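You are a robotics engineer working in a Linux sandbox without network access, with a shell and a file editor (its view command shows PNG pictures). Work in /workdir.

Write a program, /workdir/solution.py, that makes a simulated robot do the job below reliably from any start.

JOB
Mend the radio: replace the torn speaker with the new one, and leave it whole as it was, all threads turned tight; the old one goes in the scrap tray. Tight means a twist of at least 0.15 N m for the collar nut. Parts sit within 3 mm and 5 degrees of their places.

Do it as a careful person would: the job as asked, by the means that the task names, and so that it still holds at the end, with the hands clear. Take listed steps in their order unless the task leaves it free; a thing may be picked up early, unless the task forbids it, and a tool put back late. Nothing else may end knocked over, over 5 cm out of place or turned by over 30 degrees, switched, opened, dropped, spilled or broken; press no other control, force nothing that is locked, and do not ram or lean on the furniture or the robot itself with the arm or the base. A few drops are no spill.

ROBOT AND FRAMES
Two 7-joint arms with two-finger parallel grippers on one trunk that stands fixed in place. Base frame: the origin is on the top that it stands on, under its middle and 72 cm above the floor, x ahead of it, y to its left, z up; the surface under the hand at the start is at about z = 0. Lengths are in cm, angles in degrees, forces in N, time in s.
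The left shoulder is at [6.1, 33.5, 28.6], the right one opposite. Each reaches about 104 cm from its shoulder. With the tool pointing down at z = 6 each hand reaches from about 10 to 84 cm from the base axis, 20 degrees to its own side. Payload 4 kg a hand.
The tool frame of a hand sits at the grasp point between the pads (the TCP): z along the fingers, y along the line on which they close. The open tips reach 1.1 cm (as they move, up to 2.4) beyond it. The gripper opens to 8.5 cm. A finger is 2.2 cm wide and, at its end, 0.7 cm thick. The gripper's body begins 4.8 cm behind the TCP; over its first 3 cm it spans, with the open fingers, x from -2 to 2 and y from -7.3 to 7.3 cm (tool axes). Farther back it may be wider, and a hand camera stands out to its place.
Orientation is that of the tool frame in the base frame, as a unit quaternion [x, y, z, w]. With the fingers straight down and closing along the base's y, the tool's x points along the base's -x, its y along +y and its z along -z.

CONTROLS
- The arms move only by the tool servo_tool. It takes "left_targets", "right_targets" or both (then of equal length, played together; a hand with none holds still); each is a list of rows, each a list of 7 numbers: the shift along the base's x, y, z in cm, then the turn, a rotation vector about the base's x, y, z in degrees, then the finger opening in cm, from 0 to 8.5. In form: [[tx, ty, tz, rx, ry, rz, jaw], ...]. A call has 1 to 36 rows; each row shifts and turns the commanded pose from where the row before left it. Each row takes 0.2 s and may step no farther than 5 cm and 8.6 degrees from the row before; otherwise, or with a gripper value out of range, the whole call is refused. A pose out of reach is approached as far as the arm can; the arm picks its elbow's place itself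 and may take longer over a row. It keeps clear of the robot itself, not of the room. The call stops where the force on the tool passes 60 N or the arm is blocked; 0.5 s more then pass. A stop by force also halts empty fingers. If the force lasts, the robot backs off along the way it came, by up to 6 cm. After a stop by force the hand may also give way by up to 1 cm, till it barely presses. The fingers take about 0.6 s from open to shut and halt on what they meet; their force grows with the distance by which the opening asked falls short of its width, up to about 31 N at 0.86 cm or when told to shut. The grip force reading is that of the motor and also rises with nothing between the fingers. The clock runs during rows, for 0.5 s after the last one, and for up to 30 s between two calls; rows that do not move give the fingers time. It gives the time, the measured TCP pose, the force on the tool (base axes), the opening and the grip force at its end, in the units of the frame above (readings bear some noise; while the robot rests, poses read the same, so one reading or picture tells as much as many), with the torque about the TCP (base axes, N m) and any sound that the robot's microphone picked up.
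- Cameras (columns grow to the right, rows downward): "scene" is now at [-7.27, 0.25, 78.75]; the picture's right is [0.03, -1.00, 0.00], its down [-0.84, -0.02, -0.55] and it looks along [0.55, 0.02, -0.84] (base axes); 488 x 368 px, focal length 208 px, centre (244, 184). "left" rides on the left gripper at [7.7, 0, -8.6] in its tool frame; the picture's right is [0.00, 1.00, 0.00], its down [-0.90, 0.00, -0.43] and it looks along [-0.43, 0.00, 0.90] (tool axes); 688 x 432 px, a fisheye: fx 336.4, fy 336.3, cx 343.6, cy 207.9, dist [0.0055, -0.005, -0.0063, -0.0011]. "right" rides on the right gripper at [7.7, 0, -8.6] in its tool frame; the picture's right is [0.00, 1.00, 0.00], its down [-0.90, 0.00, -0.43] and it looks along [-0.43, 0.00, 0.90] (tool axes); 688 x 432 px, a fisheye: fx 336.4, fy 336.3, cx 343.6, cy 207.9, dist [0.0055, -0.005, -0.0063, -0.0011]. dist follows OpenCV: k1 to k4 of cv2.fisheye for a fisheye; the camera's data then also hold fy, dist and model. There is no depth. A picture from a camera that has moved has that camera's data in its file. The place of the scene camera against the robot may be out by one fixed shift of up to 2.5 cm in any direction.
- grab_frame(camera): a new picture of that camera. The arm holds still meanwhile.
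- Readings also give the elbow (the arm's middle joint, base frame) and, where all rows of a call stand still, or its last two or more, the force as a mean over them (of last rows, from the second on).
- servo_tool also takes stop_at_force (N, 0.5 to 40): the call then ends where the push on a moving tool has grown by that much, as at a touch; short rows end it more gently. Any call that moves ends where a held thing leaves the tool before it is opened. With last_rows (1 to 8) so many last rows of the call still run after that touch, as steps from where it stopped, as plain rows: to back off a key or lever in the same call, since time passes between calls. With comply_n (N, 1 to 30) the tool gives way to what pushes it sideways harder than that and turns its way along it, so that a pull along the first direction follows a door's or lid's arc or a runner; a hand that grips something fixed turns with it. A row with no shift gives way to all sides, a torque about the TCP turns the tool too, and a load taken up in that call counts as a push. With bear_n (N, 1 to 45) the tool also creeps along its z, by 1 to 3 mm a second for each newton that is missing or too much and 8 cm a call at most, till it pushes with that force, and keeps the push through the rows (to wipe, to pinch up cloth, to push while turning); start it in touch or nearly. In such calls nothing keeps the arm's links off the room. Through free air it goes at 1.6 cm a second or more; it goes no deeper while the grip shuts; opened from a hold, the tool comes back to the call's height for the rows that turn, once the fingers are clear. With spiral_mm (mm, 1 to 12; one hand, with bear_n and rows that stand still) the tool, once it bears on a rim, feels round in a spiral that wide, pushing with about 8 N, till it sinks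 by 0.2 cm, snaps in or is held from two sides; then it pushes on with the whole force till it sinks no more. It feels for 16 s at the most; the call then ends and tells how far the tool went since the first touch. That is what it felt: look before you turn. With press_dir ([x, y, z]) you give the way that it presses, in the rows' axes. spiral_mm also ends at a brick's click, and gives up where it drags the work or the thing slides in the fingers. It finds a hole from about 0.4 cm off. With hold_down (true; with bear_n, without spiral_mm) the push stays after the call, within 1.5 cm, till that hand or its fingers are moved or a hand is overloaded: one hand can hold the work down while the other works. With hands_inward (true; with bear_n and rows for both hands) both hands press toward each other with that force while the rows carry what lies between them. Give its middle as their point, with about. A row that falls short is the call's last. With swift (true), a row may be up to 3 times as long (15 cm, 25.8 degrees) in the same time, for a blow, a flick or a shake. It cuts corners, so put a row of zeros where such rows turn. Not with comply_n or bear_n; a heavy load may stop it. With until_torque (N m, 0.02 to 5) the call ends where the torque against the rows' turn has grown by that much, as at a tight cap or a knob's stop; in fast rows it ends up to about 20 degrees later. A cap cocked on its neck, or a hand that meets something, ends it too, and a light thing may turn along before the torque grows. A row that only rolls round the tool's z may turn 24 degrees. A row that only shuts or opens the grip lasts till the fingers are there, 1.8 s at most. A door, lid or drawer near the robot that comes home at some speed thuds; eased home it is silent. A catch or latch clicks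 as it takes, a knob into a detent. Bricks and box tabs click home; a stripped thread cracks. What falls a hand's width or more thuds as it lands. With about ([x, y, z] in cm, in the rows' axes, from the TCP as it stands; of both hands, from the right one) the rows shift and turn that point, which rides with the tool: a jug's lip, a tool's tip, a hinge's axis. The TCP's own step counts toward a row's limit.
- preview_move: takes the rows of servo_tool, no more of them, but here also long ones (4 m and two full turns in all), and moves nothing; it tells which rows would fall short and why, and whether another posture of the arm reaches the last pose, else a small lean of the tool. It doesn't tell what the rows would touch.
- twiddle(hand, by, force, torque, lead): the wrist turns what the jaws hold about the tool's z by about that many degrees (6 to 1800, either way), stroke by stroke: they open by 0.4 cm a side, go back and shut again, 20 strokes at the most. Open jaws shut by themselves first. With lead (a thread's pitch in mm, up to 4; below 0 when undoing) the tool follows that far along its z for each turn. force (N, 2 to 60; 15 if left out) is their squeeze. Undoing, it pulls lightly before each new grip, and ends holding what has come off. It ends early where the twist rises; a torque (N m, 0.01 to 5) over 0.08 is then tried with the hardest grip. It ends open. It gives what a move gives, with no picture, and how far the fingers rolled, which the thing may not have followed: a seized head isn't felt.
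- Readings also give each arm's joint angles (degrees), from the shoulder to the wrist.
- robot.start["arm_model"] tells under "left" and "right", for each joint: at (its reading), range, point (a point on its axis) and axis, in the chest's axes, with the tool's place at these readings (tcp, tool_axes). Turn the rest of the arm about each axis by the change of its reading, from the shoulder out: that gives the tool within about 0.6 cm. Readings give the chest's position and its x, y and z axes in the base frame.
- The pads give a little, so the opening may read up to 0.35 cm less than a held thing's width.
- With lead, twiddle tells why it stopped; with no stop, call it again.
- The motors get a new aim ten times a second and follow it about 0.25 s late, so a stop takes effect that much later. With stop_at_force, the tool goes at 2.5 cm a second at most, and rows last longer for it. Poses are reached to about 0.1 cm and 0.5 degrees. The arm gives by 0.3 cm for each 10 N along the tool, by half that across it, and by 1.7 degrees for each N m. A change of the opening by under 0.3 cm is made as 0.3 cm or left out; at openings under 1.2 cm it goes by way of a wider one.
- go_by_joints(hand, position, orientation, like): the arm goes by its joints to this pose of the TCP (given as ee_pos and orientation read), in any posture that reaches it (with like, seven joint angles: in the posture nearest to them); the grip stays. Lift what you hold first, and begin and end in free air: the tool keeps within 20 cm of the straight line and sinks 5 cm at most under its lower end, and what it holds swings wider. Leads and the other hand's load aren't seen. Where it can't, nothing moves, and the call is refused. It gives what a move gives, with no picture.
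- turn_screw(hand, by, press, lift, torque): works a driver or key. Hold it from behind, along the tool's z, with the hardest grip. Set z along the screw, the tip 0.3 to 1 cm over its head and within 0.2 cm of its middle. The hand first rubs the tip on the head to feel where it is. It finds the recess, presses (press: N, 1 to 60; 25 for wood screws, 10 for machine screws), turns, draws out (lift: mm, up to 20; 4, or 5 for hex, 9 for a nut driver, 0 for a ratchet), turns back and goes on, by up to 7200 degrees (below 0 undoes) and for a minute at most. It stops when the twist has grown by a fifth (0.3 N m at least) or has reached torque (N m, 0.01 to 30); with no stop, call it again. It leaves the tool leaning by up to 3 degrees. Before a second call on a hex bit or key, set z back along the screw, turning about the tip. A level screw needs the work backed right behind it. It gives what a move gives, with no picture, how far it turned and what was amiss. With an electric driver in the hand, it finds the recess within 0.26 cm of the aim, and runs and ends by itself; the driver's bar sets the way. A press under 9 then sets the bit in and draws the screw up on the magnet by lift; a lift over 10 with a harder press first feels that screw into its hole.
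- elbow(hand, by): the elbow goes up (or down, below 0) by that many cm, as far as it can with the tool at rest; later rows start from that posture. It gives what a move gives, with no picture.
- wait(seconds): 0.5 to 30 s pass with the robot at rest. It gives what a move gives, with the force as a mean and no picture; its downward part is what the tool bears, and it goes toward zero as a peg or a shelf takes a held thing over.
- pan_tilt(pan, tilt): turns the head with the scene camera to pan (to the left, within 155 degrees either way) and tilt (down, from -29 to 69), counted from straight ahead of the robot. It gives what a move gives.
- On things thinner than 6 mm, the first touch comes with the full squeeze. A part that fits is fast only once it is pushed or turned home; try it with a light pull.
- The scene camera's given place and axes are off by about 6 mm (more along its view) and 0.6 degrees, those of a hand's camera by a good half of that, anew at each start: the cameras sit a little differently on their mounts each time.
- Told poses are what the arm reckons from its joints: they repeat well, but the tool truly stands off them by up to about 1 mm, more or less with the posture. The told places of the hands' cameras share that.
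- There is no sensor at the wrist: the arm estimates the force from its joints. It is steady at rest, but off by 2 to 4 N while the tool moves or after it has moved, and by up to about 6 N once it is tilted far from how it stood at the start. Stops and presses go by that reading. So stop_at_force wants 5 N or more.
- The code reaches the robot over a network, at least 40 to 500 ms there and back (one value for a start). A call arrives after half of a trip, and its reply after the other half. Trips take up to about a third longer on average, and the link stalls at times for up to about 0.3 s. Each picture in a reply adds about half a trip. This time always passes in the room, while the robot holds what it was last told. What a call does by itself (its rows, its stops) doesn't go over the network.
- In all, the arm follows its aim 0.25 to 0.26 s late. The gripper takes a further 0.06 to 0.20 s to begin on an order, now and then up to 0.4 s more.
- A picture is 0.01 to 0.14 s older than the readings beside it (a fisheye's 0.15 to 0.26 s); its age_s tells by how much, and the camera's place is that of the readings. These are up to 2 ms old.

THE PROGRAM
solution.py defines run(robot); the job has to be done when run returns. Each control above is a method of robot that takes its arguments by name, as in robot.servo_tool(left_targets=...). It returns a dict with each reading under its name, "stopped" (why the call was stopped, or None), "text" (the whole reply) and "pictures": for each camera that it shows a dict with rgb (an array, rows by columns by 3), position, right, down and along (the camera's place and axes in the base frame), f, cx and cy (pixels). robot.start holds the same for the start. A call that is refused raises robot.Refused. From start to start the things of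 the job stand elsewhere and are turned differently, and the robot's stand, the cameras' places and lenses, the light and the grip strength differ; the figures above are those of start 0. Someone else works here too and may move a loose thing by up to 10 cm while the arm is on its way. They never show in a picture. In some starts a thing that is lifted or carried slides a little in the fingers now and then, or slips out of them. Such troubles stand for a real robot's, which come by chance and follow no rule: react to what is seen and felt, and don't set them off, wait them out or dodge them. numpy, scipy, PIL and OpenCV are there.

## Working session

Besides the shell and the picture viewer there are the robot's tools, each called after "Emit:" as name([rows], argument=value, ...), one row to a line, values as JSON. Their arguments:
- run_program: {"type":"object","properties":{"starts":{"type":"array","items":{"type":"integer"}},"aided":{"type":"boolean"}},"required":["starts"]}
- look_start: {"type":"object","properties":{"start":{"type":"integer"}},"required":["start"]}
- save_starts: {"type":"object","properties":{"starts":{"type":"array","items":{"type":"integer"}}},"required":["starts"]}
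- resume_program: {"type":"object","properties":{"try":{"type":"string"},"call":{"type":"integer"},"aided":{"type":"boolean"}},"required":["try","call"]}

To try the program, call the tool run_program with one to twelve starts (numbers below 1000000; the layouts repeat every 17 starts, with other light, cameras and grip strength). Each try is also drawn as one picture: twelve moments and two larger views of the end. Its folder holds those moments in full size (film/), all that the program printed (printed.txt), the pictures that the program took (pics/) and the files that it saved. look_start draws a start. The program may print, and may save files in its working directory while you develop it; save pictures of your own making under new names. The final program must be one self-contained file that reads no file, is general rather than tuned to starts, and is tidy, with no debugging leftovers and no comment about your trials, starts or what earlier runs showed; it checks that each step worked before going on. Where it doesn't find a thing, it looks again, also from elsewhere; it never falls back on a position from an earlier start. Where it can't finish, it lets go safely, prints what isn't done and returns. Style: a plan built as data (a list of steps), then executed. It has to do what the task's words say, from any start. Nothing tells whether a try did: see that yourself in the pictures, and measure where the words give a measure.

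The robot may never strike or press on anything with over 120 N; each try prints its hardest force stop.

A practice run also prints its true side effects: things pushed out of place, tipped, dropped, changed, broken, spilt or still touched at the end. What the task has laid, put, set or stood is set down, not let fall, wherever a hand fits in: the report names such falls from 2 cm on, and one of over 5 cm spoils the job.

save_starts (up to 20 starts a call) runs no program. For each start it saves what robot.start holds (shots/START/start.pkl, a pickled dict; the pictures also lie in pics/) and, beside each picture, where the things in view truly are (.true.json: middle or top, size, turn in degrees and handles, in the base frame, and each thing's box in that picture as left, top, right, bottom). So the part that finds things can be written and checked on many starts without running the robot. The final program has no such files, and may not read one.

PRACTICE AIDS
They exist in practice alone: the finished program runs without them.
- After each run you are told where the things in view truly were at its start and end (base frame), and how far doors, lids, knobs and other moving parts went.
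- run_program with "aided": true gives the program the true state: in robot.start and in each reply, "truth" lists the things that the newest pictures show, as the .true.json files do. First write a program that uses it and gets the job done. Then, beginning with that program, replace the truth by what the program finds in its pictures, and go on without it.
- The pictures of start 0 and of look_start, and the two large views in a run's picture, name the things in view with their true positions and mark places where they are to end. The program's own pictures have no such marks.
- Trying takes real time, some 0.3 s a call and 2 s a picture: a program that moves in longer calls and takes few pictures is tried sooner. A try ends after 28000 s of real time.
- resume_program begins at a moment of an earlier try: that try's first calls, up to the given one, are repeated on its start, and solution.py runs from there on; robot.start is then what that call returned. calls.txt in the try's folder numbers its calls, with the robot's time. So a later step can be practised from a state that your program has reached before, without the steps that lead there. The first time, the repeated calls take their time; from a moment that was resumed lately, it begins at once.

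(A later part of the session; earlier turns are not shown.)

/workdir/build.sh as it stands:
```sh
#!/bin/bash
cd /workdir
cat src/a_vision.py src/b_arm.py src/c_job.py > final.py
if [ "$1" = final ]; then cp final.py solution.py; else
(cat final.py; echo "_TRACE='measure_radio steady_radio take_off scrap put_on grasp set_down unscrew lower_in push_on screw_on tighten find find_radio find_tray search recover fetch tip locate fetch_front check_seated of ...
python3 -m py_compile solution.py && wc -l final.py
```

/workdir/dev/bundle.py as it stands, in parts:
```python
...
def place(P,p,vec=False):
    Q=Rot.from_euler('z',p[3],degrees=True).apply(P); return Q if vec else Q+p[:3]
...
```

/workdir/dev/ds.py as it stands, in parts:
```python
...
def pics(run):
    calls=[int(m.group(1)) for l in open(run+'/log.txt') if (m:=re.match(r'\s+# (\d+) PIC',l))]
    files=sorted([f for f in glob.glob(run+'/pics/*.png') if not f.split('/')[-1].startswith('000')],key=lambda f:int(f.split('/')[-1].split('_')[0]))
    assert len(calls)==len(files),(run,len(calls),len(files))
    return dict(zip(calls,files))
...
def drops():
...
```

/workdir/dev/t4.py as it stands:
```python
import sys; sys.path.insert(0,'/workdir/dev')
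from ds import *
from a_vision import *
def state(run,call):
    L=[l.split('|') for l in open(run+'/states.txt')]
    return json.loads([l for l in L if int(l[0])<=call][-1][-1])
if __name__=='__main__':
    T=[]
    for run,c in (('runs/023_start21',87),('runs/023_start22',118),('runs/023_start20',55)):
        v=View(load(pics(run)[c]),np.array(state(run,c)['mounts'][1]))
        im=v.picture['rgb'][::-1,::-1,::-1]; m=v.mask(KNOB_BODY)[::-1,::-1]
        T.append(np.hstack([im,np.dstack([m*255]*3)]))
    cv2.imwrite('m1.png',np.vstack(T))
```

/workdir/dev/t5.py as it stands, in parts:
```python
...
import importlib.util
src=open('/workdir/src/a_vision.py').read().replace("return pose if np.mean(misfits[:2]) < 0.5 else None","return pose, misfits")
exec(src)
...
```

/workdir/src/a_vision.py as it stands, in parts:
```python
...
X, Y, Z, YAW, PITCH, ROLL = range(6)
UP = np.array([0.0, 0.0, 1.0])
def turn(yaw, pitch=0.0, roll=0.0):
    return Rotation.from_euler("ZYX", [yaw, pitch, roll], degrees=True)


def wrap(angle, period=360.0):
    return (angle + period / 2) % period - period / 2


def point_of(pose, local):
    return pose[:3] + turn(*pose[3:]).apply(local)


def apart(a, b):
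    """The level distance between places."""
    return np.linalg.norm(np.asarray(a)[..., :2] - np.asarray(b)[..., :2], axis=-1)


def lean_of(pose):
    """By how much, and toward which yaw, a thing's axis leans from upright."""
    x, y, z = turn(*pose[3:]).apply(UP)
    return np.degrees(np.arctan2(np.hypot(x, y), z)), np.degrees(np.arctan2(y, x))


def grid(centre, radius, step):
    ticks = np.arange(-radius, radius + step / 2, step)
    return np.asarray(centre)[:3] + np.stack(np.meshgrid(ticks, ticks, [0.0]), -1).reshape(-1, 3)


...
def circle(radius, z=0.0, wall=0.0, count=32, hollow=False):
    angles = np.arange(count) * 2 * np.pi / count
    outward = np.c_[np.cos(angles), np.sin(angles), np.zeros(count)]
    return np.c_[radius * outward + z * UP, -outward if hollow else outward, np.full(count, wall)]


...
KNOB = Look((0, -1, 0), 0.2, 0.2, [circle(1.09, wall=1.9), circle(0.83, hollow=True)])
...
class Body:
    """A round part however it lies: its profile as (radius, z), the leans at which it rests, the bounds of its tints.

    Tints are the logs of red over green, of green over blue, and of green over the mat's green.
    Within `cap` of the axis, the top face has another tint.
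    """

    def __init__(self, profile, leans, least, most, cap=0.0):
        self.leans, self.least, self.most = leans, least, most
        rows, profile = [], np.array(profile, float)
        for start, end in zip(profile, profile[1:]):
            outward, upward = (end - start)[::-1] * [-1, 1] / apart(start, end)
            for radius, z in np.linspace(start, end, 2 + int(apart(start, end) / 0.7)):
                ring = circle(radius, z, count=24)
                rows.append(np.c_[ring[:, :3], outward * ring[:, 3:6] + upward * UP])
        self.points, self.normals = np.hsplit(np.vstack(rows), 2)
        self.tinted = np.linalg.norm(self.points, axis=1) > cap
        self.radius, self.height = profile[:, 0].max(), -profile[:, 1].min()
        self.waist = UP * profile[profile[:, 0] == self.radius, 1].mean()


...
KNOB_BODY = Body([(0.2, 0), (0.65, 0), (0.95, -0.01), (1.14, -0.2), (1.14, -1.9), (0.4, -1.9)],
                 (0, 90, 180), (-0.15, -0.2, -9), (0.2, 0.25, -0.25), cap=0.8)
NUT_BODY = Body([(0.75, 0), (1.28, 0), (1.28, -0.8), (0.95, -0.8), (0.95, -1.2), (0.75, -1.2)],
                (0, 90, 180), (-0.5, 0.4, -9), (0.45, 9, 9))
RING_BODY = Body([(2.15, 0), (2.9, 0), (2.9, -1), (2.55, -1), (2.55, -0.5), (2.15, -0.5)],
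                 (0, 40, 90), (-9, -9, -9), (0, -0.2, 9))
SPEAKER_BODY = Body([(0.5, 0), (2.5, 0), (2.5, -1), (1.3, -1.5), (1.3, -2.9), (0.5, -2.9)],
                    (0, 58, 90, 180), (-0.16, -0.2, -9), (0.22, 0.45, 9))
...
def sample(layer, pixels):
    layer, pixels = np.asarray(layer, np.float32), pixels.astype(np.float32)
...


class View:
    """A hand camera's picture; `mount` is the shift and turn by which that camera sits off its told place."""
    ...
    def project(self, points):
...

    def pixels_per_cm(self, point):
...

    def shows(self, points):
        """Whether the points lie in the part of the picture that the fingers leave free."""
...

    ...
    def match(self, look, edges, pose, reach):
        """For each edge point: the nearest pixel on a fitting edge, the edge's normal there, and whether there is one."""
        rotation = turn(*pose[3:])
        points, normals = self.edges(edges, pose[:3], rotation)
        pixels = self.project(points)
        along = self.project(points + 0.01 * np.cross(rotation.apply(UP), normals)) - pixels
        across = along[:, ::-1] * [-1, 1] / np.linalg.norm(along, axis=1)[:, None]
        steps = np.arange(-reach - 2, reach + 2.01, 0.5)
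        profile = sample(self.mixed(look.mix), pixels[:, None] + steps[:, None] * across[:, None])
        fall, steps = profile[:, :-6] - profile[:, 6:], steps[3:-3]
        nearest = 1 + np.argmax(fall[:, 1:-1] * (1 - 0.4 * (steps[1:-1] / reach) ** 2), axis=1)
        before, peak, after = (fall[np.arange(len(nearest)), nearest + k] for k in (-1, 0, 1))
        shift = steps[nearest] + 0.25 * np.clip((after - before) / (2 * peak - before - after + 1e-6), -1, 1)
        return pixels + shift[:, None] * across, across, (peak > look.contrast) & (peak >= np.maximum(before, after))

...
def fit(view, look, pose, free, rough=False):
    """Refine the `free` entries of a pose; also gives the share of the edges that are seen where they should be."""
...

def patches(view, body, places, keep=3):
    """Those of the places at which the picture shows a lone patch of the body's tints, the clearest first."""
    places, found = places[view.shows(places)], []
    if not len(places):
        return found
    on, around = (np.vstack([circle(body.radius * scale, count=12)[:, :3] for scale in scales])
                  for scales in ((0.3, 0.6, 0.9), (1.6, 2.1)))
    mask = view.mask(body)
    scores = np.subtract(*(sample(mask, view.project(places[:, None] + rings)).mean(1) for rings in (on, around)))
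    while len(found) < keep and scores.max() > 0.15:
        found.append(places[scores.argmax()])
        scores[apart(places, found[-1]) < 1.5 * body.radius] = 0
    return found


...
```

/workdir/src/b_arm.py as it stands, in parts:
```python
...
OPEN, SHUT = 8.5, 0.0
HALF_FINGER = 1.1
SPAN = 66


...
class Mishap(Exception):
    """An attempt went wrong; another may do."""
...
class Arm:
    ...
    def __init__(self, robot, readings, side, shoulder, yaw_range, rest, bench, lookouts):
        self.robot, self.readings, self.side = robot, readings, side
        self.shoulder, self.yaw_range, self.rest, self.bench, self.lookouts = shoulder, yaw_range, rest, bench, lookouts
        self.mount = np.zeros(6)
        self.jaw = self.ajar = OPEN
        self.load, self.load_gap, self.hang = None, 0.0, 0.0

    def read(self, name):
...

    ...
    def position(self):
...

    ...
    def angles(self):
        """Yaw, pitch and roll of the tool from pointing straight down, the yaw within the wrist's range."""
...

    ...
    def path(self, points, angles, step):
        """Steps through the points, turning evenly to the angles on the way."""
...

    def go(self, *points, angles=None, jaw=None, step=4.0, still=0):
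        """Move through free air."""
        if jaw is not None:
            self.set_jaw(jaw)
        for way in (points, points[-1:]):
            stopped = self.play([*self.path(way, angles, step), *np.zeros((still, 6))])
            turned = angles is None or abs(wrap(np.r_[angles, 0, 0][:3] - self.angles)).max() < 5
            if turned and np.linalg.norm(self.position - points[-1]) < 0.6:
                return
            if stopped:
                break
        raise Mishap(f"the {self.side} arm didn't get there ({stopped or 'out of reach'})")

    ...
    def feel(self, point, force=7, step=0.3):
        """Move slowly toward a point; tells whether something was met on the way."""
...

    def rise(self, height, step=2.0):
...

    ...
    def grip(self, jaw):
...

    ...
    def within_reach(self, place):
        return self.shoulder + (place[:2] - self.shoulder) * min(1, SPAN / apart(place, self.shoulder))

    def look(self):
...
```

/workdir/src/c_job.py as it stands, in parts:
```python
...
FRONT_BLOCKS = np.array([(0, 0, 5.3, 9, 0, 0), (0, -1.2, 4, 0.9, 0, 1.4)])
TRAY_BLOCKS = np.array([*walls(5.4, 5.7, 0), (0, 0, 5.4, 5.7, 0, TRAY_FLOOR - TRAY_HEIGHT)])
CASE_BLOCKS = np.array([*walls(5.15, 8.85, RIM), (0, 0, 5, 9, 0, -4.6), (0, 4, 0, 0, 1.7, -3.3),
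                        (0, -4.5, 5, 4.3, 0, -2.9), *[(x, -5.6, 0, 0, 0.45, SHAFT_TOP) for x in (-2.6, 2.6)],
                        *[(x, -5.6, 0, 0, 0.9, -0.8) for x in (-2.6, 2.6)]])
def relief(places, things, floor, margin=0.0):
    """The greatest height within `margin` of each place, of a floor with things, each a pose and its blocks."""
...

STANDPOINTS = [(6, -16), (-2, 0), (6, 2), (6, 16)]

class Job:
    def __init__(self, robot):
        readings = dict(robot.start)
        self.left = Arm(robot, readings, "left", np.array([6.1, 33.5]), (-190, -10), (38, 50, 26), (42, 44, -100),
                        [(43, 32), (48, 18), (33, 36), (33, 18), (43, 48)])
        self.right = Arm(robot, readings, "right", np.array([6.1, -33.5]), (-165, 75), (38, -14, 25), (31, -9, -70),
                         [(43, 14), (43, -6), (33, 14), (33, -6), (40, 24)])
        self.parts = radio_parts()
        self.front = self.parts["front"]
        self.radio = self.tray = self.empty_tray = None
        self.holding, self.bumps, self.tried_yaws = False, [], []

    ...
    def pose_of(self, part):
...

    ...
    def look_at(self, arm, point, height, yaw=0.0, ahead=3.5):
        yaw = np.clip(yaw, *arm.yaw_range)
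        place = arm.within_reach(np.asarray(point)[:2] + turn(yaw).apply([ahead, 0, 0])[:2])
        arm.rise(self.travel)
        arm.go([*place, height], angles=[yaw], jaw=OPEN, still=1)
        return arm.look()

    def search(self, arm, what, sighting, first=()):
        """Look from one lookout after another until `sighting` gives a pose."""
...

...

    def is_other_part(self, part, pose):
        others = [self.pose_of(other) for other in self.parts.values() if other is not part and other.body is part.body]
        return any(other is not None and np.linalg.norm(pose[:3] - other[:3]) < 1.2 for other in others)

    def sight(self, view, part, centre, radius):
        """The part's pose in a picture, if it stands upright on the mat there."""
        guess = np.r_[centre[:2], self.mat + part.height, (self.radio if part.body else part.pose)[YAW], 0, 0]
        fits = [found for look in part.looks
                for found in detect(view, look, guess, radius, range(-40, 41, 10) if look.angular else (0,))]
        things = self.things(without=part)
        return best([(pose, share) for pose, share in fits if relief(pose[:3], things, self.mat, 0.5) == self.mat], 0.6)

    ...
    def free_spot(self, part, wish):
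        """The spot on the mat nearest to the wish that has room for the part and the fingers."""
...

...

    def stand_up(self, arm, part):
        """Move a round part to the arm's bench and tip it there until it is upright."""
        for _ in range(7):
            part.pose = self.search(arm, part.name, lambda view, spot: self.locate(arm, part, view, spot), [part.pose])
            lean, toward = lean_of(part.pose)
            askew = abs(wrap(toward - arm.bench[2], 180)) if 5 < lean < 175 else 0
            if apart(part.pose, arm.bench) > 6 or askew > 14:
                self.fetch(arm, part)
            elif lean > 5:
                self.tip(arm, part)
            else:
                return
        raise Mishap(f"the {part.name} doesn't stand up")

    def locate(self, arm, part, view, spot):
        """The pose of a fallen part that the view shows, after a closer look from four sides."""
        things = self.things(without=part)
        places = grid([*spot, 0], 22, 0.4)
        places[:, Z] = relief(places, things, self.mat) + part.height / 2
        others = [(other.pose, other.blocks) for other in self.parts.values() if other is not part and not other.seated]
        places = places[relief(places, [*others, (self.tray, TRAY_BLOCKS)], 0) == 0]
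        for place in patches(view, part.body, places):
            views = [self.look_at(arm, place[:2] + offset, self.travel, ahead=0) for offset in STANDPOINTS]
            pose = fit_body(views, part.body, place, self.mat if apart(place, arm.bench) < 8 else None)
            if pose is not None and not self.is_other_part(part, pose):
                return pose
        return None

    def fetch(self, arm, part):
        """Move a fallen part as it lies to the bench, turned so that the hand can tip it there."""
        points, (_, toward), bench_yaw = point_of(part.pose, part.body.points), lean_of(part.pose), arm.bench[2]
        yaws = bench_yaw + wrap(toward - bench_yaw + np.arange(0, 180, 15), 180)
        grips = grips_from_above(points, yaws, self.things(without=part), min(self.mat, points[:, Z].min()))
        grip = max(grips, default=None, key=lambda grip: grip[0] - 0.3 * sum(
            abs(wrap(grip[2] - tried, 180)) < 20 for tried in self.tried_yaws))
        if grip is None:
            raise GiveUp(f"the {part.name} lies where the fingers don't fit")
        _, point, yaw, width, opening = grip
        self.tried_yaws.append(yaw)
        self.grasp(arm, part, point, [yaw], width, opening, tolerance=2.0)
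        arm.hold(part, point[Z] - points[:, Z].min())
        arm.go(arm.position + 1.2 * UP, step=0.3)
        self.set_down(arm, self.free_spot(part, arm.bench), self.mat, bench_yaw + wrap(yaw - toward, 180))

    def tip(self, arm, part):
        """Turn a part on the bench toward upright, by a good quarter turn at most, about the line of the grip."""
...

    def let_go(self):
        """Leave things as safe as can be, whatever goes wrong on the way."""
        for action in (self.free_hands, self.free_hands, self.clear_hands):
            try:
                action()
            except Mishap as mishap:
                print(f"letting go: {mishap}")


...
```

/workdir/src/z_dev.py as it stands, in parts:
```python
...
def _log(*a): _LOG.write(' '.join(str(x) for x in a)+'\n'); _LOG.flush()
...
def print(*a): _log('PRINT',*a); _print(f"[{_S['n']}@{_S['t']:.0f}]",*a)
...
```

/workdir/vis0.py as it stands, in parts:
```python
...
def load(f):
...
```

```bash
cd /workdir && python3 - <<'E'
s=open('src/a_vision.py').read()
old=s[s.index('def patches('):]
new='''def patches(view, body, places, near, keep=3):
    """Those of the places at which the picture shows a lone patch of the body's tints, the likeliest first."""
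    places, found = places[view.shows(places)], []
    if not len(places):
        return found
    mask = cv2.morphologyEx(view.mask(body), cv2.MORPH_CLOSE, np.ones((3, 3)))
    _, holes, sizes, _ = cv2.connectedComponentsWithStats(1 - mask, connectivity=4)
    mask[sizes[holes, cv2.CC_STAT_AREA] < np.pi * (body.radius * view.pixels_per_cm(places.mean(0))) ** 2] = 1
    on, around = (np.vstack([circle(body.radius * scale, count=12)[:, :3] for scale in scales])
                  for scales in ((0.3, 0.6, 0.9), (1.6, 2.1)))
    scores = np.subtract(*(sample(mask, view.project(places[:, None] + rings)).mean(1) for rings in (on, around)))
    scores = np.where(scores > 0.2, scores + 1 - apart(places, near) / 50, 0)
    while len(found) < keep and scores.max() > 0:
        found.append(places[scores.argmax()])
        scores[apart(places, found[-1]) < 2 * body.radius] = 0
    return found


def fit_body(views, body, middle, floor=None):
    """The pose in which the body has the outline of its tints, and the misfit; with a floor, it rests on that."""
    layers = []
    for view in views:
        mask = view.mask(body)
        pixels = cv2.distanceTransform(1 - mask, cv2.DIST_L2, 5) - cv2.distanceTransform(mask, cv2.DIST_L2, 5)
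        layers.append(cv2.GaussianBlur(np.clip(pixels, -99, 99), (0, 0), 0.8) / view.pixels_per_cm(middle))
    directions = circle(1, count=24)[:, :2]
    free = [X, Y, Z, PITCH, ROLL] if floor is None else [X, Y, YAW]
    scales = np.where(np.array([*free, X]) < YAW, 1.0, 30.0)

    def errors(pose, slack, blur):
        rotation = turn(*pose[3:])
        points, normals = pose[:3] + rotation.apply(body.points), rotation.apply(body.normals)
        for view, layer in zip(views, layers):
            pixels, rays = view.project(points), view.eye - points
            beyond = np.tanh((sample(layer, pixels[None])[0] + blur) / slack)
            seen = np.clip(4 * (rays * normals).sum(1) / np.linalg.norm(rays, axis=1), 1e-6, 1)
            outline = beyond[np.argmax(pixels @ directions.T, axis=0)]
            surface = np.maximum(0, np.where(body.tinted, beyond, -beyond))
            yield np.r_[outline / np.sqrt(len(outline)), surface * np.sqrt(seen / seen.sum())]

    def refine(start, slack, steps):
        pose = start.copy()

        def misfit(values):
            pose[free] = values[:-1]
            return np.concatenate([*errors(pose, slack, values[-1]), 4 * values[-1:]])

        def slopes(values):
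            here = misfit(values)
            return np.transpose([(misfit(values + step) - here) / step.sum() for step in np.diag(0.02 * scales)])

        result = least_squares(misfit, [*pose[free], 0], slopes, x_scale=scales, max_nfev=steps)
        pose[free] = result.x[:-1]
        return result.cost, pose, sorted(error @ error for error in errors(pose, slack, result.x[-1]))

    starts = [np.r_[middle + turn(yaw, lean).apply(UP) * body.height / 2, yaw, lean, 0]
              for lean in body.leans for yaw in range(0, 360, 45 if lean % 180 else 360)]
    if floor is not None:
        for start in starts:
            start[Z] += floor - point_of(start, body.points)[:, Z].min()
    rough = sorted((refine(start, 0.6, 8) for start in starts), key=lambda found: found[0])
    _, pose, misfits = min((refine(found[1], 0.2, 25) for found in rough[:8]), key=lambda found: found[0])
    return pose, np.mean(misfits[:3])
'''
open('src/a_vision.py','w').write(s.replace(old,new))
E
cat > dev/t6.py <<'E'
import sys,time; sys.path.insert(0,'/workdir/dev')
from ds import *
from t4 import state
exec(open('/workdir/src/a_vision.py').read()+open('/workdir/src/b_arm.py').read()+open('/workdir/src/c_job.py').read())
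np.set_printoptions(precision=2,suppress=True,linewidth=200)
B={'knob':KNOB_BODY,'nut':NUT_BODY,'ring':RING_BODY,'speaker':SPEAKER_BODY}
def one(tag,V,body,c,radio,closed,tilt):
    things=[(radio,CASE_BLOCKS)]+[(radio,FRONT_BLOCKS)]*closed
    t0=time.time(); p,m=fit_body(V,body,c); mid=point_of(p,-UP*body.height/2)
    fl=relief(mid,things,radio[2]-5); q,n=fit_body(V,body,mid,fl)
    sh=''
    if body is KNOB_BODY:
        pp=q if n<m+0.08 else p; top=np.r_[point_of(pp,-UP*0.95)+0.95*UP,0,0,0]; sh=np.array([fit(v,KNOB,top,[X,Y])[1] for v in V])
    print(tag,'true',tilt,'free %.0f %.2f'%(lean_of(p)[0],m),'flat %.0f %.2f'%(lean_of(q)[0],n),'floor %.1f'%fl,'dz %.2f'%(point_of(q,-UP*body.height/2)[2]-c[2]),sh,'%.0fs'%(time.time()-t0),flush=True)
for i,d in enumerate(drops()):
    if i%2!=int(sys.argv[1]): continue
    t=d['true']; kind=d['name'].split()[-1]
    if not t or kind not in B: continue
    V=[View(load(f),np.array(d['state']['mounts'][d['side']=='right'])) for f in d['files']]
    c=np.array(t['centre']); V=[v for v in V if v.shows(c)]
    if len(V)<2: continue
    one(f'{i} {kind} {len(V)}',V,B[kind],c,np.array(d['state']['radio']),d['state']['closed'],t['tilt'])
if sys.argv[1]=='0':
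  for run,c0,c,tilt in (('20',147,(39.4,11.3,8.6),0),('20',282,(31.1,-9,2.2),'?'),('21',65,(39.5,11.3,8.6),0),('22',74,(40,3.3,2.4),90),('22',96,(31,-9.3,2.4),90)):
    run='runs/023_start'+run; P=pics(run); st=state(run,c0); calls=[k for k in P if k>=c0][:4]
    one(run[-2:]+' knob',[View(load(P[k]),np.array(st['mounts'][1])) for k in calls],KNOB_BODY,np.array(c),np.array(st['radio']),True,tilt)
E
(python3 dev/t6.py 0 > /tmp/f.txt &  python3 dev/t6.py 1 > /tmp/t.txt; wait); cat /tmp/f.txt /tmp/t.txt | sort -k2,2 -k1,1n
```

```text
2 knob 4 true 90 free 90 0.24 flat 90 0.30 floor 3.3 dz 0.34 [0.41 0.28 0.27 0.  ] 2s
4 knob 4 true 90 free 96 0.19 flat 90 0.21 floor 1.2 dz -0.06 [0.48 0.28 0.36 0.38] 3s
10 knob 4 true 90 free 91 0.08 flat 90 0.13 floor 1.2 dz -0.07 [0.41 0.3  0.19 0.27] 3s
13 knob 4 true 0 free 3 0.06 flat 0 0.09 floor 6.2 dz -0.10 [0.94 0.97 0.89 0.84] 3s
16 knob 4 true 90 free 89 0.10 flat 90 0.09 floor 1.2 dz -0.11 [0.41 0.48 0.22 0.25] 3s
18 knob 4 true 180 free 157 0.30 flat 180 0.43 floor 1.6 dz -0.04 [0. 0. 0. 0.] 3s
20 knob true 0 free 178 0.22 flat 180 0.55 floor 9.0 dz 1.35 [0.52 0.73 0.78 0.72] 3s
20 knob true ? free 14 0.21 flat 90 0.19 floor 1.2 dz 0.14 [0.98 0.97 0.89 0.92] 3s
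21 knob true 0 free 180 0.22 flat 180 0.56 floor 9.0 dz 1.33 [0.52 0.72 0.73 0.72] 2s
22 knob true 90 free 113 0.21 flat 90 0.20 floor 1.2 dz -0.09 [0.31 0.25 0.23 0.34] 3s
22 knob true 90 free 89 0.15 flat 90 0.17 floor 1.2 dz -0.09 [0.28 0.19 0.27 0.3 ] 2s
23 knob 3 true 90 free 101 0.23 flat 90 0.28 floor 6.2 dz 0.02 [0.25 0.14 0.16] 3s
26 knob 4 true 90 free 99 0.11 flat 90 0.19 floor 1.2 dz -0.08 [0.33 0.48 0.17 0.23] 3s
33 knob 4 true 0 free 14 0.10 flat 0 0.25 floor 1.1 dz -0.13 [0.7  0.83 0.94 0.95] 4s
37 knob 3 true 90 free 75 0.21 flat 90 0.29 floor 1.2 dz -0.08 [0.31 0.41 0.33] 3s
42 knob 3 true 90 free 94 0.15 flat 90 0.21 floor 6.2 dz 0.04 [0.25 0.23 0.25] 2s
45 knob 2 true 90 free 79 0.24 flat 90 0.38 floor 6.2 dz -0.06 [0.   0.19] 1s
3 nut 4 true 180 free 93 0.21 flat 180 0.24 floor 1.6 dz 0.00  2s
8 nut 4 true 0 free 174 0.09 flat 0 0.12 floor 6.2 dz -0.01  3s
9 nut 4 true 0 free 151 0.42 flat 180 0.46 floor 1.2 dz -0.01  2s
14 nut 4 true 0 free 177 0.11 flat 0 0.12 floor 6.2 dz -0.05  2s
15 nut 4 true 180 free 173 0.04 flat 180 0.09 floor 1.2 dz -0.05  3s
19 nut 4 true 47 free 90 0.26 flat 90 0.27 floor 3.3 dz 0.49  2s
24 nut 3 true 0 free 153 0.13 flat 180 0.45 floor 1.2 dz 1.18  2s
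25 nut 4 true 180 free 178 0.03 flat 180 0.04 floor 1.2 dz -0.02  2s
31 nut 4 true 9 free 96 0.25 flat 90 0.60 floor 5.3 dz -2.10  3s
32 nut 4 true 180 free 175 0.04 flat 180 0.07 floor 1.1 dz -0.08  2s
38 nut 3 true 11 free 174 0.03 flat 90 0.96 floor 5.4 dz -3.34  2s
39 nut 4 true 180 free 177 0.04 flat 180 0.09 floor 1.2 dz -0.02  2s
43 nut 4 true 180 free 92 0.68 flat 180 0.73 floor 6.2 dz 0.00  2s
44 nut 4 true 180 free 99 0.17 flat 180 0.14 floor 1.2 dz 0.00  2s
1 ring 4 true 0 free 3 0.09 flat 0 0.12 floor 1.2 dz 0.00  4s
6 ring 4 true 0 free 3 0.03 flat 0 0.09 floor 1.2 dz -0.01  3s
22 ring 4 true 0 free 3 0.03 flat 0 0.04 floor 1.2 dz -0.02  3s
35 ring 4 true 0 free 3 0.07 flat 0 0.08 floor 1.2 dz -0.02  3s
41 ring 4 true 0 free 3 0.18 flat 0 0.20 floor 1.2 dz 0.00  4s
0 speaker 4 true 58 free 59 0.26 flat 58 0.33 floor 1.2 dz -0.02  4s
5 speaker 4 true 58 free 58 0.23 flat 58 0.25 floor 1.2 dz -0.03  4s
11 speaker 4 true 180 free 176 0.17 flat 180 0.16 floor 1.2 dz -0.10  4s
12 speaker 4 true 58 free 56 0.10 flat 58 0.11 floor 1.2 dz -0.07  5s
17 speaker 4 true 0 free 10 0.10 flat 0 0.24 floor 1.2 dz -0.04  3s
20 speaker 4 true 0 free 10 0.09 flat 0 0.19 floor 1.2 dz -0.07  4s
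21 speaker 4 true 58 free 57 0.15 flat 58 0.17 floor 1.2 dz -0.04  4s
27 speaker 4 true 0 free 11 0.11 flat 0 0.18 floor 1.1 dz -0.13  3s
28 speaker 4 true 58 free 57 0.18 flat 58 0.20 floor 1.1 dz -0.10  4s
34 speaker 4 true 58 free 57 0.17 flat 58 0.24 floor 1.2 dz -0.04  5s
40 speaker 4 true 58 free 55 0.20 flat 58 0.22 floor 1.2 dz -0.02  5s
```

```bash
cd /workdir && cat > dev/t7.py <<'E'
import sys,time; sys.path.insert(0,'/workdir/dev')
from ds import *
from a_vision import *
T=[]
for i,d in enumerate(drops()):
    t=d['true']
    if not t or 'nut' not in d['name'] or i not in (3,9,15,25,43,44,8): continue
    V=[View(load(f),np.array(d['state']['mounts'][1])) for f in d['files']]; c=np.array(t['centre']); row=[]
    for v in V:
        r=v.eye-c; ze=np.degrees(np.arctan2(np.hypot(*r[:2]),r[2])); az=np.degrees(np.arctan2(r[1],r[0]))
        cc=v.project(c); h=2.6*336/np.linalg.norm(r); k=130/(2*h); M=np.array([[-k,0,65+k*cc[0]],[0,-k,65+k*cc[1]]])
        im=cv2.warpAffine(np.ascontiguousarray(v.picture['rgb'][:,:,::-1]),M,(130,130),flags=cv2.INTER_CUBIC)
        m=cv2.warpAffine(v.mask(NUT_BODY)*255,M,(130,130))
        cv2.putText(im,f"{i} z{ze:.0f} a{az:.0f}",(2,12),0,0.45,(0,0,255),1); row+=[im,np.dstack([m]*3)]
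    T.append(np.hstack(row))
cv2.imwrite('m1.png',np.vstack(T))
E
python3 dev/t7.py; python3 - <<'E'
import json,glob
for f in sorted(glob.glob('/workdir/shots/0/pics/*scene*.true.json')+glob.glob('/workdir/shots/0/*scene*.true.json'))[:1]:
    for t in (lambda j: j if isinstance(j,list) else j.get('things',j))(json.load(open(f))): print({k:v for k,v in t.items() if k in('name','centre','size','top','yaw')})
E
```

```text
{'name': 'new speaker', 'centre': [40.8, 31.8, 2.7], 'size': [5.0, 5.0, 2.9], 'yaw': -94.0}
{'name': 'radio front', 'centre': [42.0, 17.0, 6.5], 'size': [18.0, 10.6, 2.2], 'yaw': -90.0}
{'name': 'collar nut', 'centre': [39.4, 11.4, 6.8], 'size': [2.6, 2.6, 1.2], 'yaw': -90.0}
{'name': 'radio knob', 'centre': [39.4, 11.4, 8.6], 'size': [2.3, 2.3, 1.9], 'yaw': -90.0}
{'name': 'collar nut', 'centre': [44.6, 11.4, 6.8], 'size': [2.6, 2.6, 1.2], 'yaw': -90.0}
{'name': 'radio knob', 'centre': [44.6, 11.4, 8.6], 'size': [2.3, 2.3, 1.9], 'yaw': -90.0}
{'name': 'scrap tray', 'top': [46.5, -13.0, 1.6], 'size': [11.4, 10.4], 'yaw': -90.0}
{'name': 'scrap tray', 'centre': [46.5, -13.0, 2.6], 'size': [12.0, 11.0, 2.8], 'yaw': -90.0}
{'name': 'glue tube', 'centre': [63.0, 45.0, 4.2], 'size': [2.0, 2.0, 6.0], 'yaw': -90.0}
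{'name': 'radio leaflet', 'centre': [66.5, 12.2, 13.3], 'size': [42.0, 19.3, 26.5], 'yaw': -91.0}
{'name': 'paste jar', 'centre': [63.0, 54.0, 3.6], 'size': [4.4, 4.4, 4.8], 'yaw': -90.0}
{'name': 'radio case', 'centre': [42.4, 17.0, 5.1], 'size': [18.0, 11.3, 7.8], 'yaw': -90.0}
{'name': 'supplies mat', 'centre': [68.0, 49.5, 0.6], 'size': [20.0, 20.0, 1.2], 'yaw': -90.0}
{'name': 'flux bottle', 'centre': [73.5, 42.7, 4.7], 'size': [3.2, 3.2, 7.0], 'yaw': -90.0}
{'name': 'solder tube', 'centre': [73.5, 49.5, 4.7], 'size': [2.4, 2.4, 7.0], 'yaw': -90.0}
{'name': 'contact spray can', 'centre': [73.5, 56.3, 6.2], 'size': [3.8, 3.8, 10.0], 'yaw': -90.0}
```

View /workdir/m1.png

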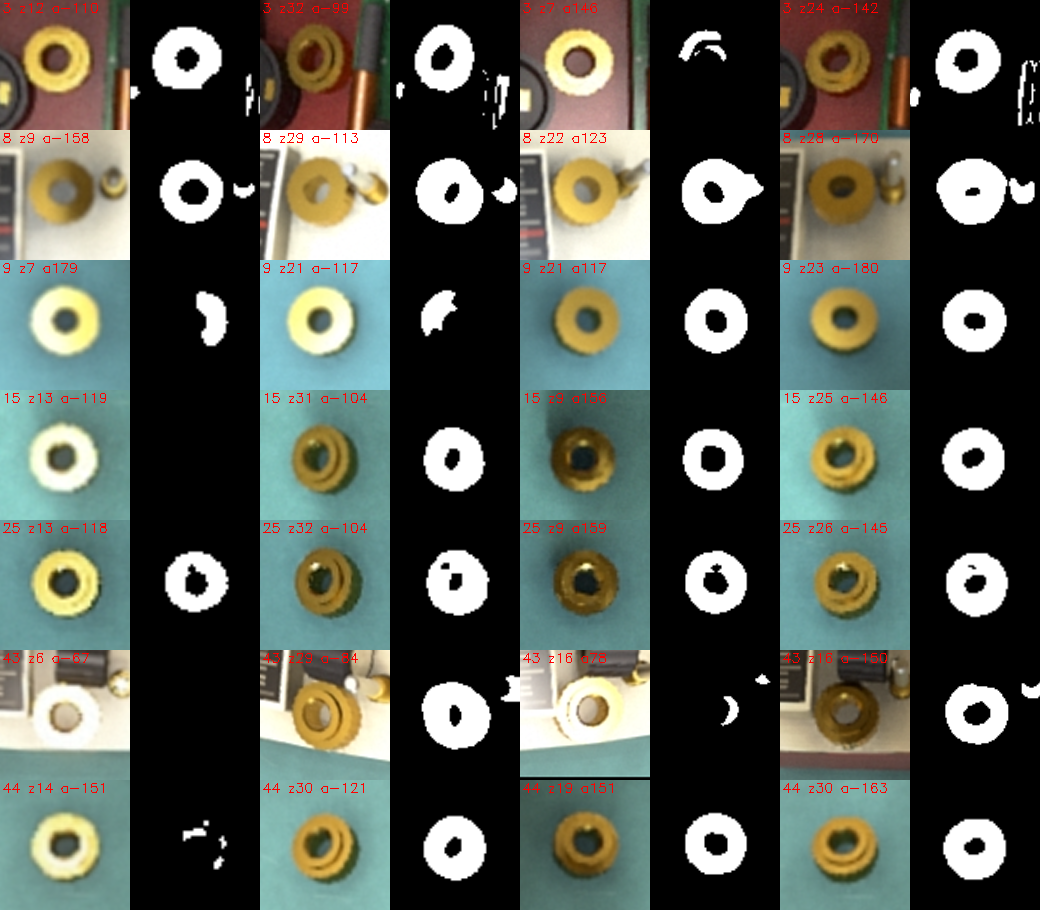

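```bash
cd /workdir && python3 - <<'E'
def sub(f,pairs):
    s=open(f).read()
    for a,b in pairs:
        assert s.count(a)==1,(f,a,s.count(a))
        s=s.replace(a,b)
    open(f,'w').write(s)
sub('src/a_vision.py',[
('''    Within `cap` of the axis, the top face has another tint.
    """

    def __init__(self, profile, leans, least, most, cap=0.0):
        self.leans, self.least, self.most = leans, least, most
''','''    Within `cap` of the axis, the top face has another tint. `tolerance` is the misfit up to which a patch is the part.
    """

    def __init__(self, profile, leans, least, most, cap=0.0, tolerance=0.45):
        self.leans, self.least, self.most, self.cap, self.tolerance = leans, least, most, cap, tolerance
'''),
("(0.2, 0.25, -0.25), cap=0.8)","(0.2, 0.25, -0.25), cap=0.8, tolerance=0.28)"),
('''        """For each edge point: the nearest pixel on a fitting edge, the edge's normal there, and whether there is one."""''',
 '''        """For each edge point: the nearest pixel on a fitting edge, the normal there, and whether there is one."""'''),
])
sub('src/b_arm.py',[
("SPAN = 66\n","NEAREST, FARTHEST, AHEAD = 27, 66, 56  # a hand looks from so far off its shoulder, and no farther ahead\n"),
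('''    def go(self, *points, angles=None, jaw=None, step=4.0, still=0):
        """Move through free air."""''','''    def go(self, *points, angles=None, jaw=None, step=4.0, still=0, exact=True):
        """Move through free air; unless `exact`, as near as the arm gets will do."""'''),
('''            if turned and np.linalg.norm(self.position - points[-1]) < 0.6:
                return
''','''            if (turned and np.linalg.norm(self.position - points[-1]) < 0.6) or not (exact or stopped):
                return
'''),
('''        return self.shoulder + (place[:2] - self.shoulder) * min(1, SPAN / apart(place, self.shoulder))
''','''        place = np.array([min(place[X], AHEAD), place[Y]])
        distance = apart(place, self.shoulder)
        return self.shoulder + (place - self.shoulder) * np.clip(distance, NEAREST, FARTHEST) / distance
'''),
("self.shoulder, self.yaw_range, self.rest, self.bench, self.lookouts = shoulder, yaw_range, rest, bench, lookouts",
 "self.shoulder, self.yaw_range = np.array(shoulder), yaw_range\n        self.rest, self.bench, self.lookouts = rest, bench, lookouts"),
])
s=open('src/c_job.py').read()
old=s[s.index('    def stand_up('):s.index('    def fetch(self')]
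old2=s[s.index('    def is_other_part('):s.index('    def sight(')]
sub('src/c_job.py',[
(old,'''    def stand_up(self, arm, part):
        """Get a round part upright on a free spot of the mat; it is tipped on the arm's bench if need be."""
        for _ in range(7):
            part.pose = self.search(arm, part.name, lambda view, spot: self.locate(arm, part, view, spot), [part.pose])
            lean, toward = lean_of(part.pose)
            on_mat = abs(point_of(part.pose, part.body.points)[:, Z].min() - self.mat) < 0.01
            askew = abs(wrap(toward - arm.bench[2], 180)) if 5 < lean < 175 else 0
            if on_mat and lean < 5 and apart(self.free_spot(part, part.pose), part.pose) < 0.1:
                return
            if on_mat and lean > 5 and apart(part.pose, arm.bench) < 6 and askew < 14:
                self.tip(arm, part)
            else:
                self.fetch(arm, part)
        raise Mishap(f"the {part.name} doesn't stand up")

    def is_vacant(self, part, places):
        """Whether the places are clear of the tray, the dial and the other parts that could be taken for this one."""
        others = [(self.pose_of(other), other.blocks[-1:]) for other in self.parts.values()
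                  if other is not part and (other.body in (None, part.body) or not other.seated)]
        return relief(places, [*others, (self.tray, TRAY_BLOCKS)], -np.inf, 0.3) == -np.inf

    def locate(self, arm, part, view, spot):
        """The pose of a fallen part that the view shows; each likely place is checked from close by."""
        places = grid([*spot, 0], 22, 0.4)
        places[:, Z] = relief(places, self.things(without=part), self.mat) + part.height / 2
        places = patches(view, part.body, places[self.is_vacant(part, places)], part.pose)
        standing = self.sight(view, part, spot, 22)
        if standing is not None:
            places = [standing[:3] - UP * part.height / 2, *(place for place in places if apart(place, standing) > 2)]
        return next((pose for pose in (self.examine(arm, part, place) for place in places) if pose is not None), None)

    def examine(self, arm, part, place):
        """The pose in which the part lies at about that place, or None if something else is there."""
        body = part.body
        views = [self.look_at(arm, place[:2] + offset, self.travel, ahead=0) for offset in STANDPOINTS]
        standing = self.sight(views[0], part, place, 2) if body.cap else None
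        if standing is not None:
            return standing
        pose, misfit = fit_body(views, body, place)
        middle = point_of(pose, -UP * body.height / 2)
        if misfit > body.tolerance or not self.is_vacant(part, middle):
            return None
        resting, resting_misfit = fit_body(views, body, middle, relief(middle, self.things(without=part), self.mat))
        return resting if resting_misfit < misfit + 0.18 else pose

'''),
(old2,''),
("STANDPOINTS = [(6, -16), (-2, 0), (6, 2), (6, 16)]","STANDPOINTS = [(5, 0), (6, -14), (-2, -9), (-2, 9), (6, 14)]"),
('np.array([6.1, 33.5])','(6.1, 33.5)'),('np.array([6.1, -33.5])','(6.1, -33.5)'),
("arm.go([*place, height], angles=[yaw], jaw=OPEN, still=1)","arm.go([*place, height], angles=[yaw], jaw=OPEN, still=1, exact=False)"),
("tolerance=2.0)","tolerance=0.4 * part.body.radius + 0.1)"),
('''    def let_go(self):
        """Leave things as safe as can be, whatever goes wrong on the way."""
        for action in (self.free_hands, self.free_hands, self.clear_hands):
''','''    def put_down_here(self):
        for arm in (self.right, self.left):
            if arm.load:
                arm.feel([*arm.position[:2], self.mat + arm.hang - 1.5])
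                arm.grip(OPEN)

    def let_go(self):
        """Leave things as safe as can be, whatever goes wrong on the way."""
        for action in (self.free_hands, self.put_down_here, self.clear_hands):
'''),
])
E
sed -i "s/'measure_radio steady_radio/'examine measure_radio steady_radio/" build.sh
cat > dev/x5.py <<'E'

# ---- practice: let parts go at random during carries
_rng=None; _done=set()
_carry=Job.carry
def _drop(self,arm,spot,yaw):
    part=arm.load; key=(part.name,_S['step'])
    if key in _done or part.fallen or _rng.random()>_P or not _WANT(part): _done.add(key); return _carry(self,arm,spot,yaw)
    _done.add(key)
    f=_rng.random(); mid=arm.position+(np.r_[spot[:2],0]-arm.position)*[f,f,0]
    _carry(self,arm,mid,arm.angles[0])
    tilt=_rng.choice([0,1,1])*(part.body is not None)
    if tilt:
        try: arm.go(arm.position+1.2*UP,angles=[arm.angles[0],_rng.uniform(-30,35),_rng.uniform(-30,30)])
        except Mishap: pass
    a=arm.ajar; arm.grip(part.width+2.0); arm.ajar=a
    _log('DROP',part.name,_S['step'],round(f,2),tilt,arm.position)
    arm.rise(arm.position[Z]+1.5)
    part.fallen,part.pose=True,np.r_[arm.position,arm.angles]
    raise Mishap('dropped')
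Job.carry=_drop
_WANT=lambda part: True
_P=0.6
_perform=Job.perform
def _perf(self,*a):
    _S['step']=a[0]; return _perform(self,*a)
Job.perform=_perf
_print0=_print
def _print(*a):
    if 'dropped' not in str(a): _print0(*[str(x)[:140] for x in a])
_run2=run
def run(robot):
    global _rng
    _rng=np.random.default_rng(int(robot.start['pictures']['scene']['rgb'].sum()))
    _run2(robot)
E
./build.sh dev dev/x5.py
```

```text
1149 final.py
```

Emit:
run_program(starts=[20,21,22,23], aided=true)

```text
start 20: the program ran to its end; ended at 1833 s after 996 calls; force stops 0; side effects: none; picture: runs/024_start20/film.png
truly, at the start (base frame, cm): new speaker middle [43.8, 33.5, 2.7], turned 16.0 degrees; radio front middle [42.0, 17.0, 6.5], turned -90.0 degrees; collar nut middle [39.4, 11.4, 6.8], turned -90.0 degrees; radio knob middle [39.4, 11.4, 8.6], turned -90.0 degrees; collar nut middle [44.6, 11.4, 6.8], turned -90.0 degrees; radio knob middle [44.6, 11.4, 8.6], turned -90.0 degrees; scrap tray top [46.5, -13.0, 1.6], turned -90.0 degrees; scrap tray middle [46.5, -13.0, 2.6], turned -90.0 degrees; radio case middle [42.4, 17.0, 5.1], turned -90.0 degrees; teal work mat middle [38.0, 17.0, 0.6], turned -90.0 degrees; glue tube middle [63.0, 45.0, 4.2], turned -90.0 degrees; radio leaflet middle [67.5, 17.0, 13.3], turned -90.0 degrees; paste jar middle [63.0, 54.0, 3.6], turned -90.0 degrees; flux bottle middle [73.5, 42.7, 4.7], turned -90.0 degrees; supplies mat middle [68.0, 49.5, 0.6], turned -90.0 degrees; solder tube middle [73.5, 49.5, 4.7], turned -90.0 degrees
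truly, at the end (base frame, cm): radio front middle [42.5, 16.6, 6.5], turned -90.0 degrees; collar nut middle [39.9, 11.1, 6.8], turned 48.0 degrees; radio knob middle [39.9, 11.1, 8.6], turned 155.0 degrees; collar nut middle [45.1, 11.1, 6.8], turned -170.0 degrees; radio knob middle [45.1, 11.1, 8.6], turned 63.0 degrees; torn speaker middle [46.6, -13.0, 3.1], turned -137.0 degrees; scrap tray top [46.6, -13.1, 1.6], turned -90.0 degrees; scrap tray middle [46.6, -13.1, 2.6], turned -90.0 degrees; blue cloth middle [27.3, 66.9, 2.1], its own corners [[34.6, 75.7, 0.1], [23.8, 73.7, 0.1], [21.6, 57.8, 0.1], [39.1, 67.4, 1.5]], 22% lying open; glue tube middle [63.0, 45.0, 4.2], turned -90.0 degrees; paste jar middle [63.0, 54.0, 3.6], turned -90.0 degrees; radio case middle [42.8, 16.7, 5.1], turned -90.0 degrees; supplies mat middle [68.0, 49.5, 0.6], turned -90.0 degrees; teal work mat middle [38.1, 16.9, 0.6], turned -90.0 degrees; contact spray can middle [73.5, 56.3, 6.2], turned -90.0 degrees; solder tube middle [73.5, 49.5, 4.7], turned -90.0 degrees
[996@1833] The radio is mended.

start 21: the program ran to its end; ended at 1400 s after 908 calls; force stops 0; side effects: rd case was pushed out of place; picture: runs/024_start21/film.png
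truly, at the start (base frame, cm): new speaker middle [50.1, 34.4, 2.7], turned -136.0 degrees; radio front middle [42.0, 17.0, 6.5], turned -90.0 degrees; collar nut middle [39.4, 11.4, 6.8], turned -90.0 degrees; radio knob middle [39.4, 11.4, 8.6], turned -90.0 degrees; collar nut middle [44.6, 11.4, 6.8], turned -90.0 degrees; radio knob middle [44.6, 11.4, 8.6], turned -90.0 degrees; scrap tray top [46.5, -13.0, 1.6], turned -90.0 degrees; glue tube middle [63.0, 45.0, 4.2], turned -90.0 degrees; paste jar middle [63.0, 54.0, 3.6], turned -90.0 degrees; scrap tray middle [46.5, -13.0, 2.6], turned -90.0 degrees; supplies mat middle [68.0, 49.5, 0.6], turned -90.0 degrees; radio case middle [42.4, 17.0, 5.1], turned -90.0 degrees; solder tube middle [73.5, 49.5, 4.7], turned -90.0 degrees; flux bottle middle [73.5, 42.7, 4.7], turned -90.0 degrees; contact spray can middle [73.5, 56.3, 6.2], turned -90.0 degrees; teal work mat middle [38.0, 17.0, 0.6], turned -90.0 degrees
truly, at the end (base frame, cm): new speaker middle [50.1, 34.4, 2.7], turned -136.0 degrees; speaker ring middle [49.9, 0.4, 1.7], turned -80.0 degrees; radio front middle [28.7, 22.8, 2.3], turned -90.0 degrees; collar nut middle [30.7, 2.9, 1.8], turned 61.0 degrees; radio knob middle [29.9, 9.8, 2.2], turned -95.0 degrees; collar nut middle [35.8, -2.4, 1.9], turned 90.0 degrees; radio knob middle [41.9, 1.3, 2.2], turned -40.0 degrees; torn speaker middle [40.5, -10.3, 4.2], turned -167.0 degrees; scrap tray top [47.5, -17.0, 1.6], turned -71.0 degrees; radio case middle [38.2, -8.8, 5.7], turned -160.0 degrees; scrap tray middle [47.5, -17.0, 2.6], turned -71.0 degrees; blue cloth middle [27.3, 66.9, 2.1], its own corners [[34.6, 75.7, 0.1], [23.8, 73.7, 0.1], [21.6, 57.8, 0.1], [39.1,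 67.4, 1.5]], 22% lying open; glue tube middle [63.0, 45.0, 4.2], turned -90.0 degrees; paste jar middle [63.0, 54.0, 3.6], turned -90.0 degrees; supplies mat middle [68.0, 49.5, 0.6], turned -90.0 degrees; teal work mat middle [38.0, 17.0, 0.6], turned -90.0 degrees
[801@1252] scrap torn speaker: the torn speaker is nowhere to be seen
[822@1284] put on new speaker: the radio is nowhere to be seen
[834@1300] put on new speaker: the radio is nowhere to be seen
[846@1317] put on new speaker: the radio is nowhere to be seen
[858@1332] put on new speaker: the radio is nowhere to be seen
[870@1350] put on new speaker: the radio is nowhere to be seen
[882@1367] put on new speaker: the radio is nowhere to be seen
[894@1383] put on new speaker: the radio is nowhere to be seen
[906@1398] put on new speaker: the radio is nowhere to be seen
[908@1400] Stopped: too many mishaps in one step. Not done: put on new speaker; put on ring; put on front; put on near nut; put on far nut; put on near

start 22: the program ran to its end; ended at 1546 s after 945 calls; force stops 0; side effects: none; picture: runs/024_start22/film.png
truly, at the start (base frame, cm): new speaker middle [53.0, 17.0, 2.7], turned -57.0 degrees; radio front middle [42.0, 17.0, 6.5], turned -90.0 degrees; collar nut middle [39.4, 11.4, 6.8], turned -90.0 degrees; radio knob middle [39.4, 11.4, 8.6], turned -90.0 degrees; collar nut middle [44.6, 11.4, 6.8], turned -90.0 degrees; radio knob middle [44.6, 11.4, 8.6], turned -90.0 degrees; scrap tray top [46.5, -13.0, 1.6], turned -90.0 degrees; glue tube middle [63.0, 45.0, 4.2], turned -90.0 degrees; paste jar middle [63.0, 54.0, 3.6], turned -90.0 degrees; flux bottle middle [73.5, 42.7, 4.7], turned -90.0 degrees; solder tube middle [73.5, 49.5, 4.7],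 turned -90.0 degrees; supplies mat middle [68.0, 49.5, 0.6], turned -90.0 degrees; contact spray can middle [73.5, 56.3, 6.2], turned -90.0 degrees; radio leaflet middle [67.5, 17.0, 13.3], turned -90.0 degrees; scrap tray middle [46.5, -13.0, 2.6], turned -90.0 degrees; radio case middle [42.4, 17.0, 5.1], turned -90.0 degrees
truly, at the end (base frame, cm): radio front middle [42.5, 16.7, 6.5], turned -92.0 degrees; collar nut middle [39.6, 11.2, 6.8], turned 65.0 degrees; radio knob middle [39.6, 11.2, 8.6], turned -39.0 degrees; collar nut middle [44.8, 11.0, 6.8], turned 125.0 degrees; radio knob middle [44.8, 11.0, 8.6], turned -176.0 degrees; torn speaker middle [46.6, -13.1, 3.1], turned -71.0 degrees; scrap tray top [46.5, -13.1, 1.6], turned -90.0 degrees; scrap tray middle [46.5, -13.1, 2.6], turned -90.0 degrees; blue cloth middle [27.3, 66.9, 2.1], its own corners [[34.6, 75.7, 0.1], [23.8, 73.7, 0.1], [21.6, 57.8, 0.1], [39.1, 67.4, 1.5]], 22% lying open; glue tube middle [63.0, 45.0, 4.2], turned -90.0 degrees; paste jar middle [63.0, 54.0, 3.6], turned -90.0 degrees; radio case middle [42.8, 16.7, 5.1], turned -92.0 degrees; supplies mat middle [68.0, 49.5, 0.6], turned -90.0 degrees; teal work mat middle [38.1, 16.9, 0.6], turned -90.0 degrees; contact spray can middle [73.5, 56.3, 6.2], turned -90.0 degrees; solder tube middle [73.5, 49.5, 4.7], turned -90.0 degrees
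[945@1546] The radio is mended.

start 23: the program ran to its end; ended at 992 s after 622 calls; force stops 0; side effects: none; picture: runs/024_start23/film.png
truly, at the start (base frame, cm): new speaker middle [38.0, 34.1, 2.7], turned -23.0 degrees; radio front middle [42.0, 17.0, 6.5], turned -90.0 degrees; collar nut middle [39.4, 11.4, 6.8], turned -90.0 degrees; radio knob middle [39.4, 11.4, 8.6], turned -90.0 degrees; collar nut middle [44.6, 11.4, 6.8], turned -90.0 degrees; radio knob middle [44.6, 11.4, 8.6], turned -90.0 degrees; scrap tray top [46.5, -13.0, 1.6], turned -90.0 degrees; scrap tray middle [46.5, -13.0, 2.6], turned -90.0 degrees; radio case middle [42.4, 17.0, 5.1], turned -90.0 degrees; teal work mat middle [38.0, 17.0, 0.6], turned -90.0 degrees; glue tube middle [63.0, 45.0, 4.2], turned -90.0 degrees; radio leaflet middle [67.3, 14.3, 13.3], turned -90.0 degrees; paste jar middle [63.0, 54.0, 3.6], turned -90.0 degrees; flux bottle middle [73.5, 42.7, 4.7], turned -90.0 degrees; supplies mat middle [68.0, 49.5, 0.6], turned -90.0 degrees; solder tube middle [73.5, 49.5, 4.7], turned -90.0 degrees
truly, at the end (base frame, cm): new speaker middle [42.2, 20.8, 3.7], turned -23.0 degrees; speaker ring middle [42.1, 16.3, 4.9], turned -166.0 degrees; radio front middle [28.6, 22.8, 2.3], turned -90.0 degrees; collar nut middle [30.6, 2.9, 1.8], turned -75.0 degrees; radio knob middle [30.5, 10.0, 2.2], turned -89.0 degrees; collar nut middle [36.1, -1.2, 1.8], turned -38.0 degrees; radio knob middle [42.1, 1.4, 2.2], turned -91.0 degrees; torn speaker middle [46.3, -13.2, 3.1], turned -91.0 degrees; scrap tray top [46.5, -13.0, 1.6], turned -90.0 degrees; radio case middle [42.5, 16.8, 5.1], turned -90.0 degrees; teal work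 mat middle [38.0, 17.0, 0.6], turned -90.0 degrees; radio leaflet middle [67.3, 14.3, 13.3], turned -90.0 degrees; blue cloth middle [27.3, 66.9, 2.1], its own corners [[34.6, 75.7, 0.1], [23.8, 73.7, 0.1], [21.6, 57.8, 0.1], [39.1, 67.4, 1.5]], 22% lying open; scrap tray middle [46.5, -13.0, 2.6], turned -90.0 degrees; glue tube middle [63.0, 45.0, 4.2], turned -90.0 degrees; paste jar middle [63.0, 54.0, 3.6], turned -90.0 degrees
[99@160] take off near knob: the fingers missed the near knob
[607@980] put on ring: the right arm didn't get there (out of reach)
[609@981] put on ring: the right arm didn't get there (out of reach)
[611@983] put on ring: the right arm didn't get there (out of reach)
[613@984] put on ring: the right arm didn't get there (out of reach)
[615@986] put on ring: the right arm didn't get there (out of reach)
[617@988] put on ring: the right arm didn't get there (out of reach)
[619@989] put on ring: the right arm didn't get there (out of reach)
[622@992] letting go: the right arm didn't get there (out of reach)
[622@992] Stopped: too many mishaps in one step. Not done: put on ring; put on front; put on near nut; put on far nut; put on near knob; put on far kn
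```

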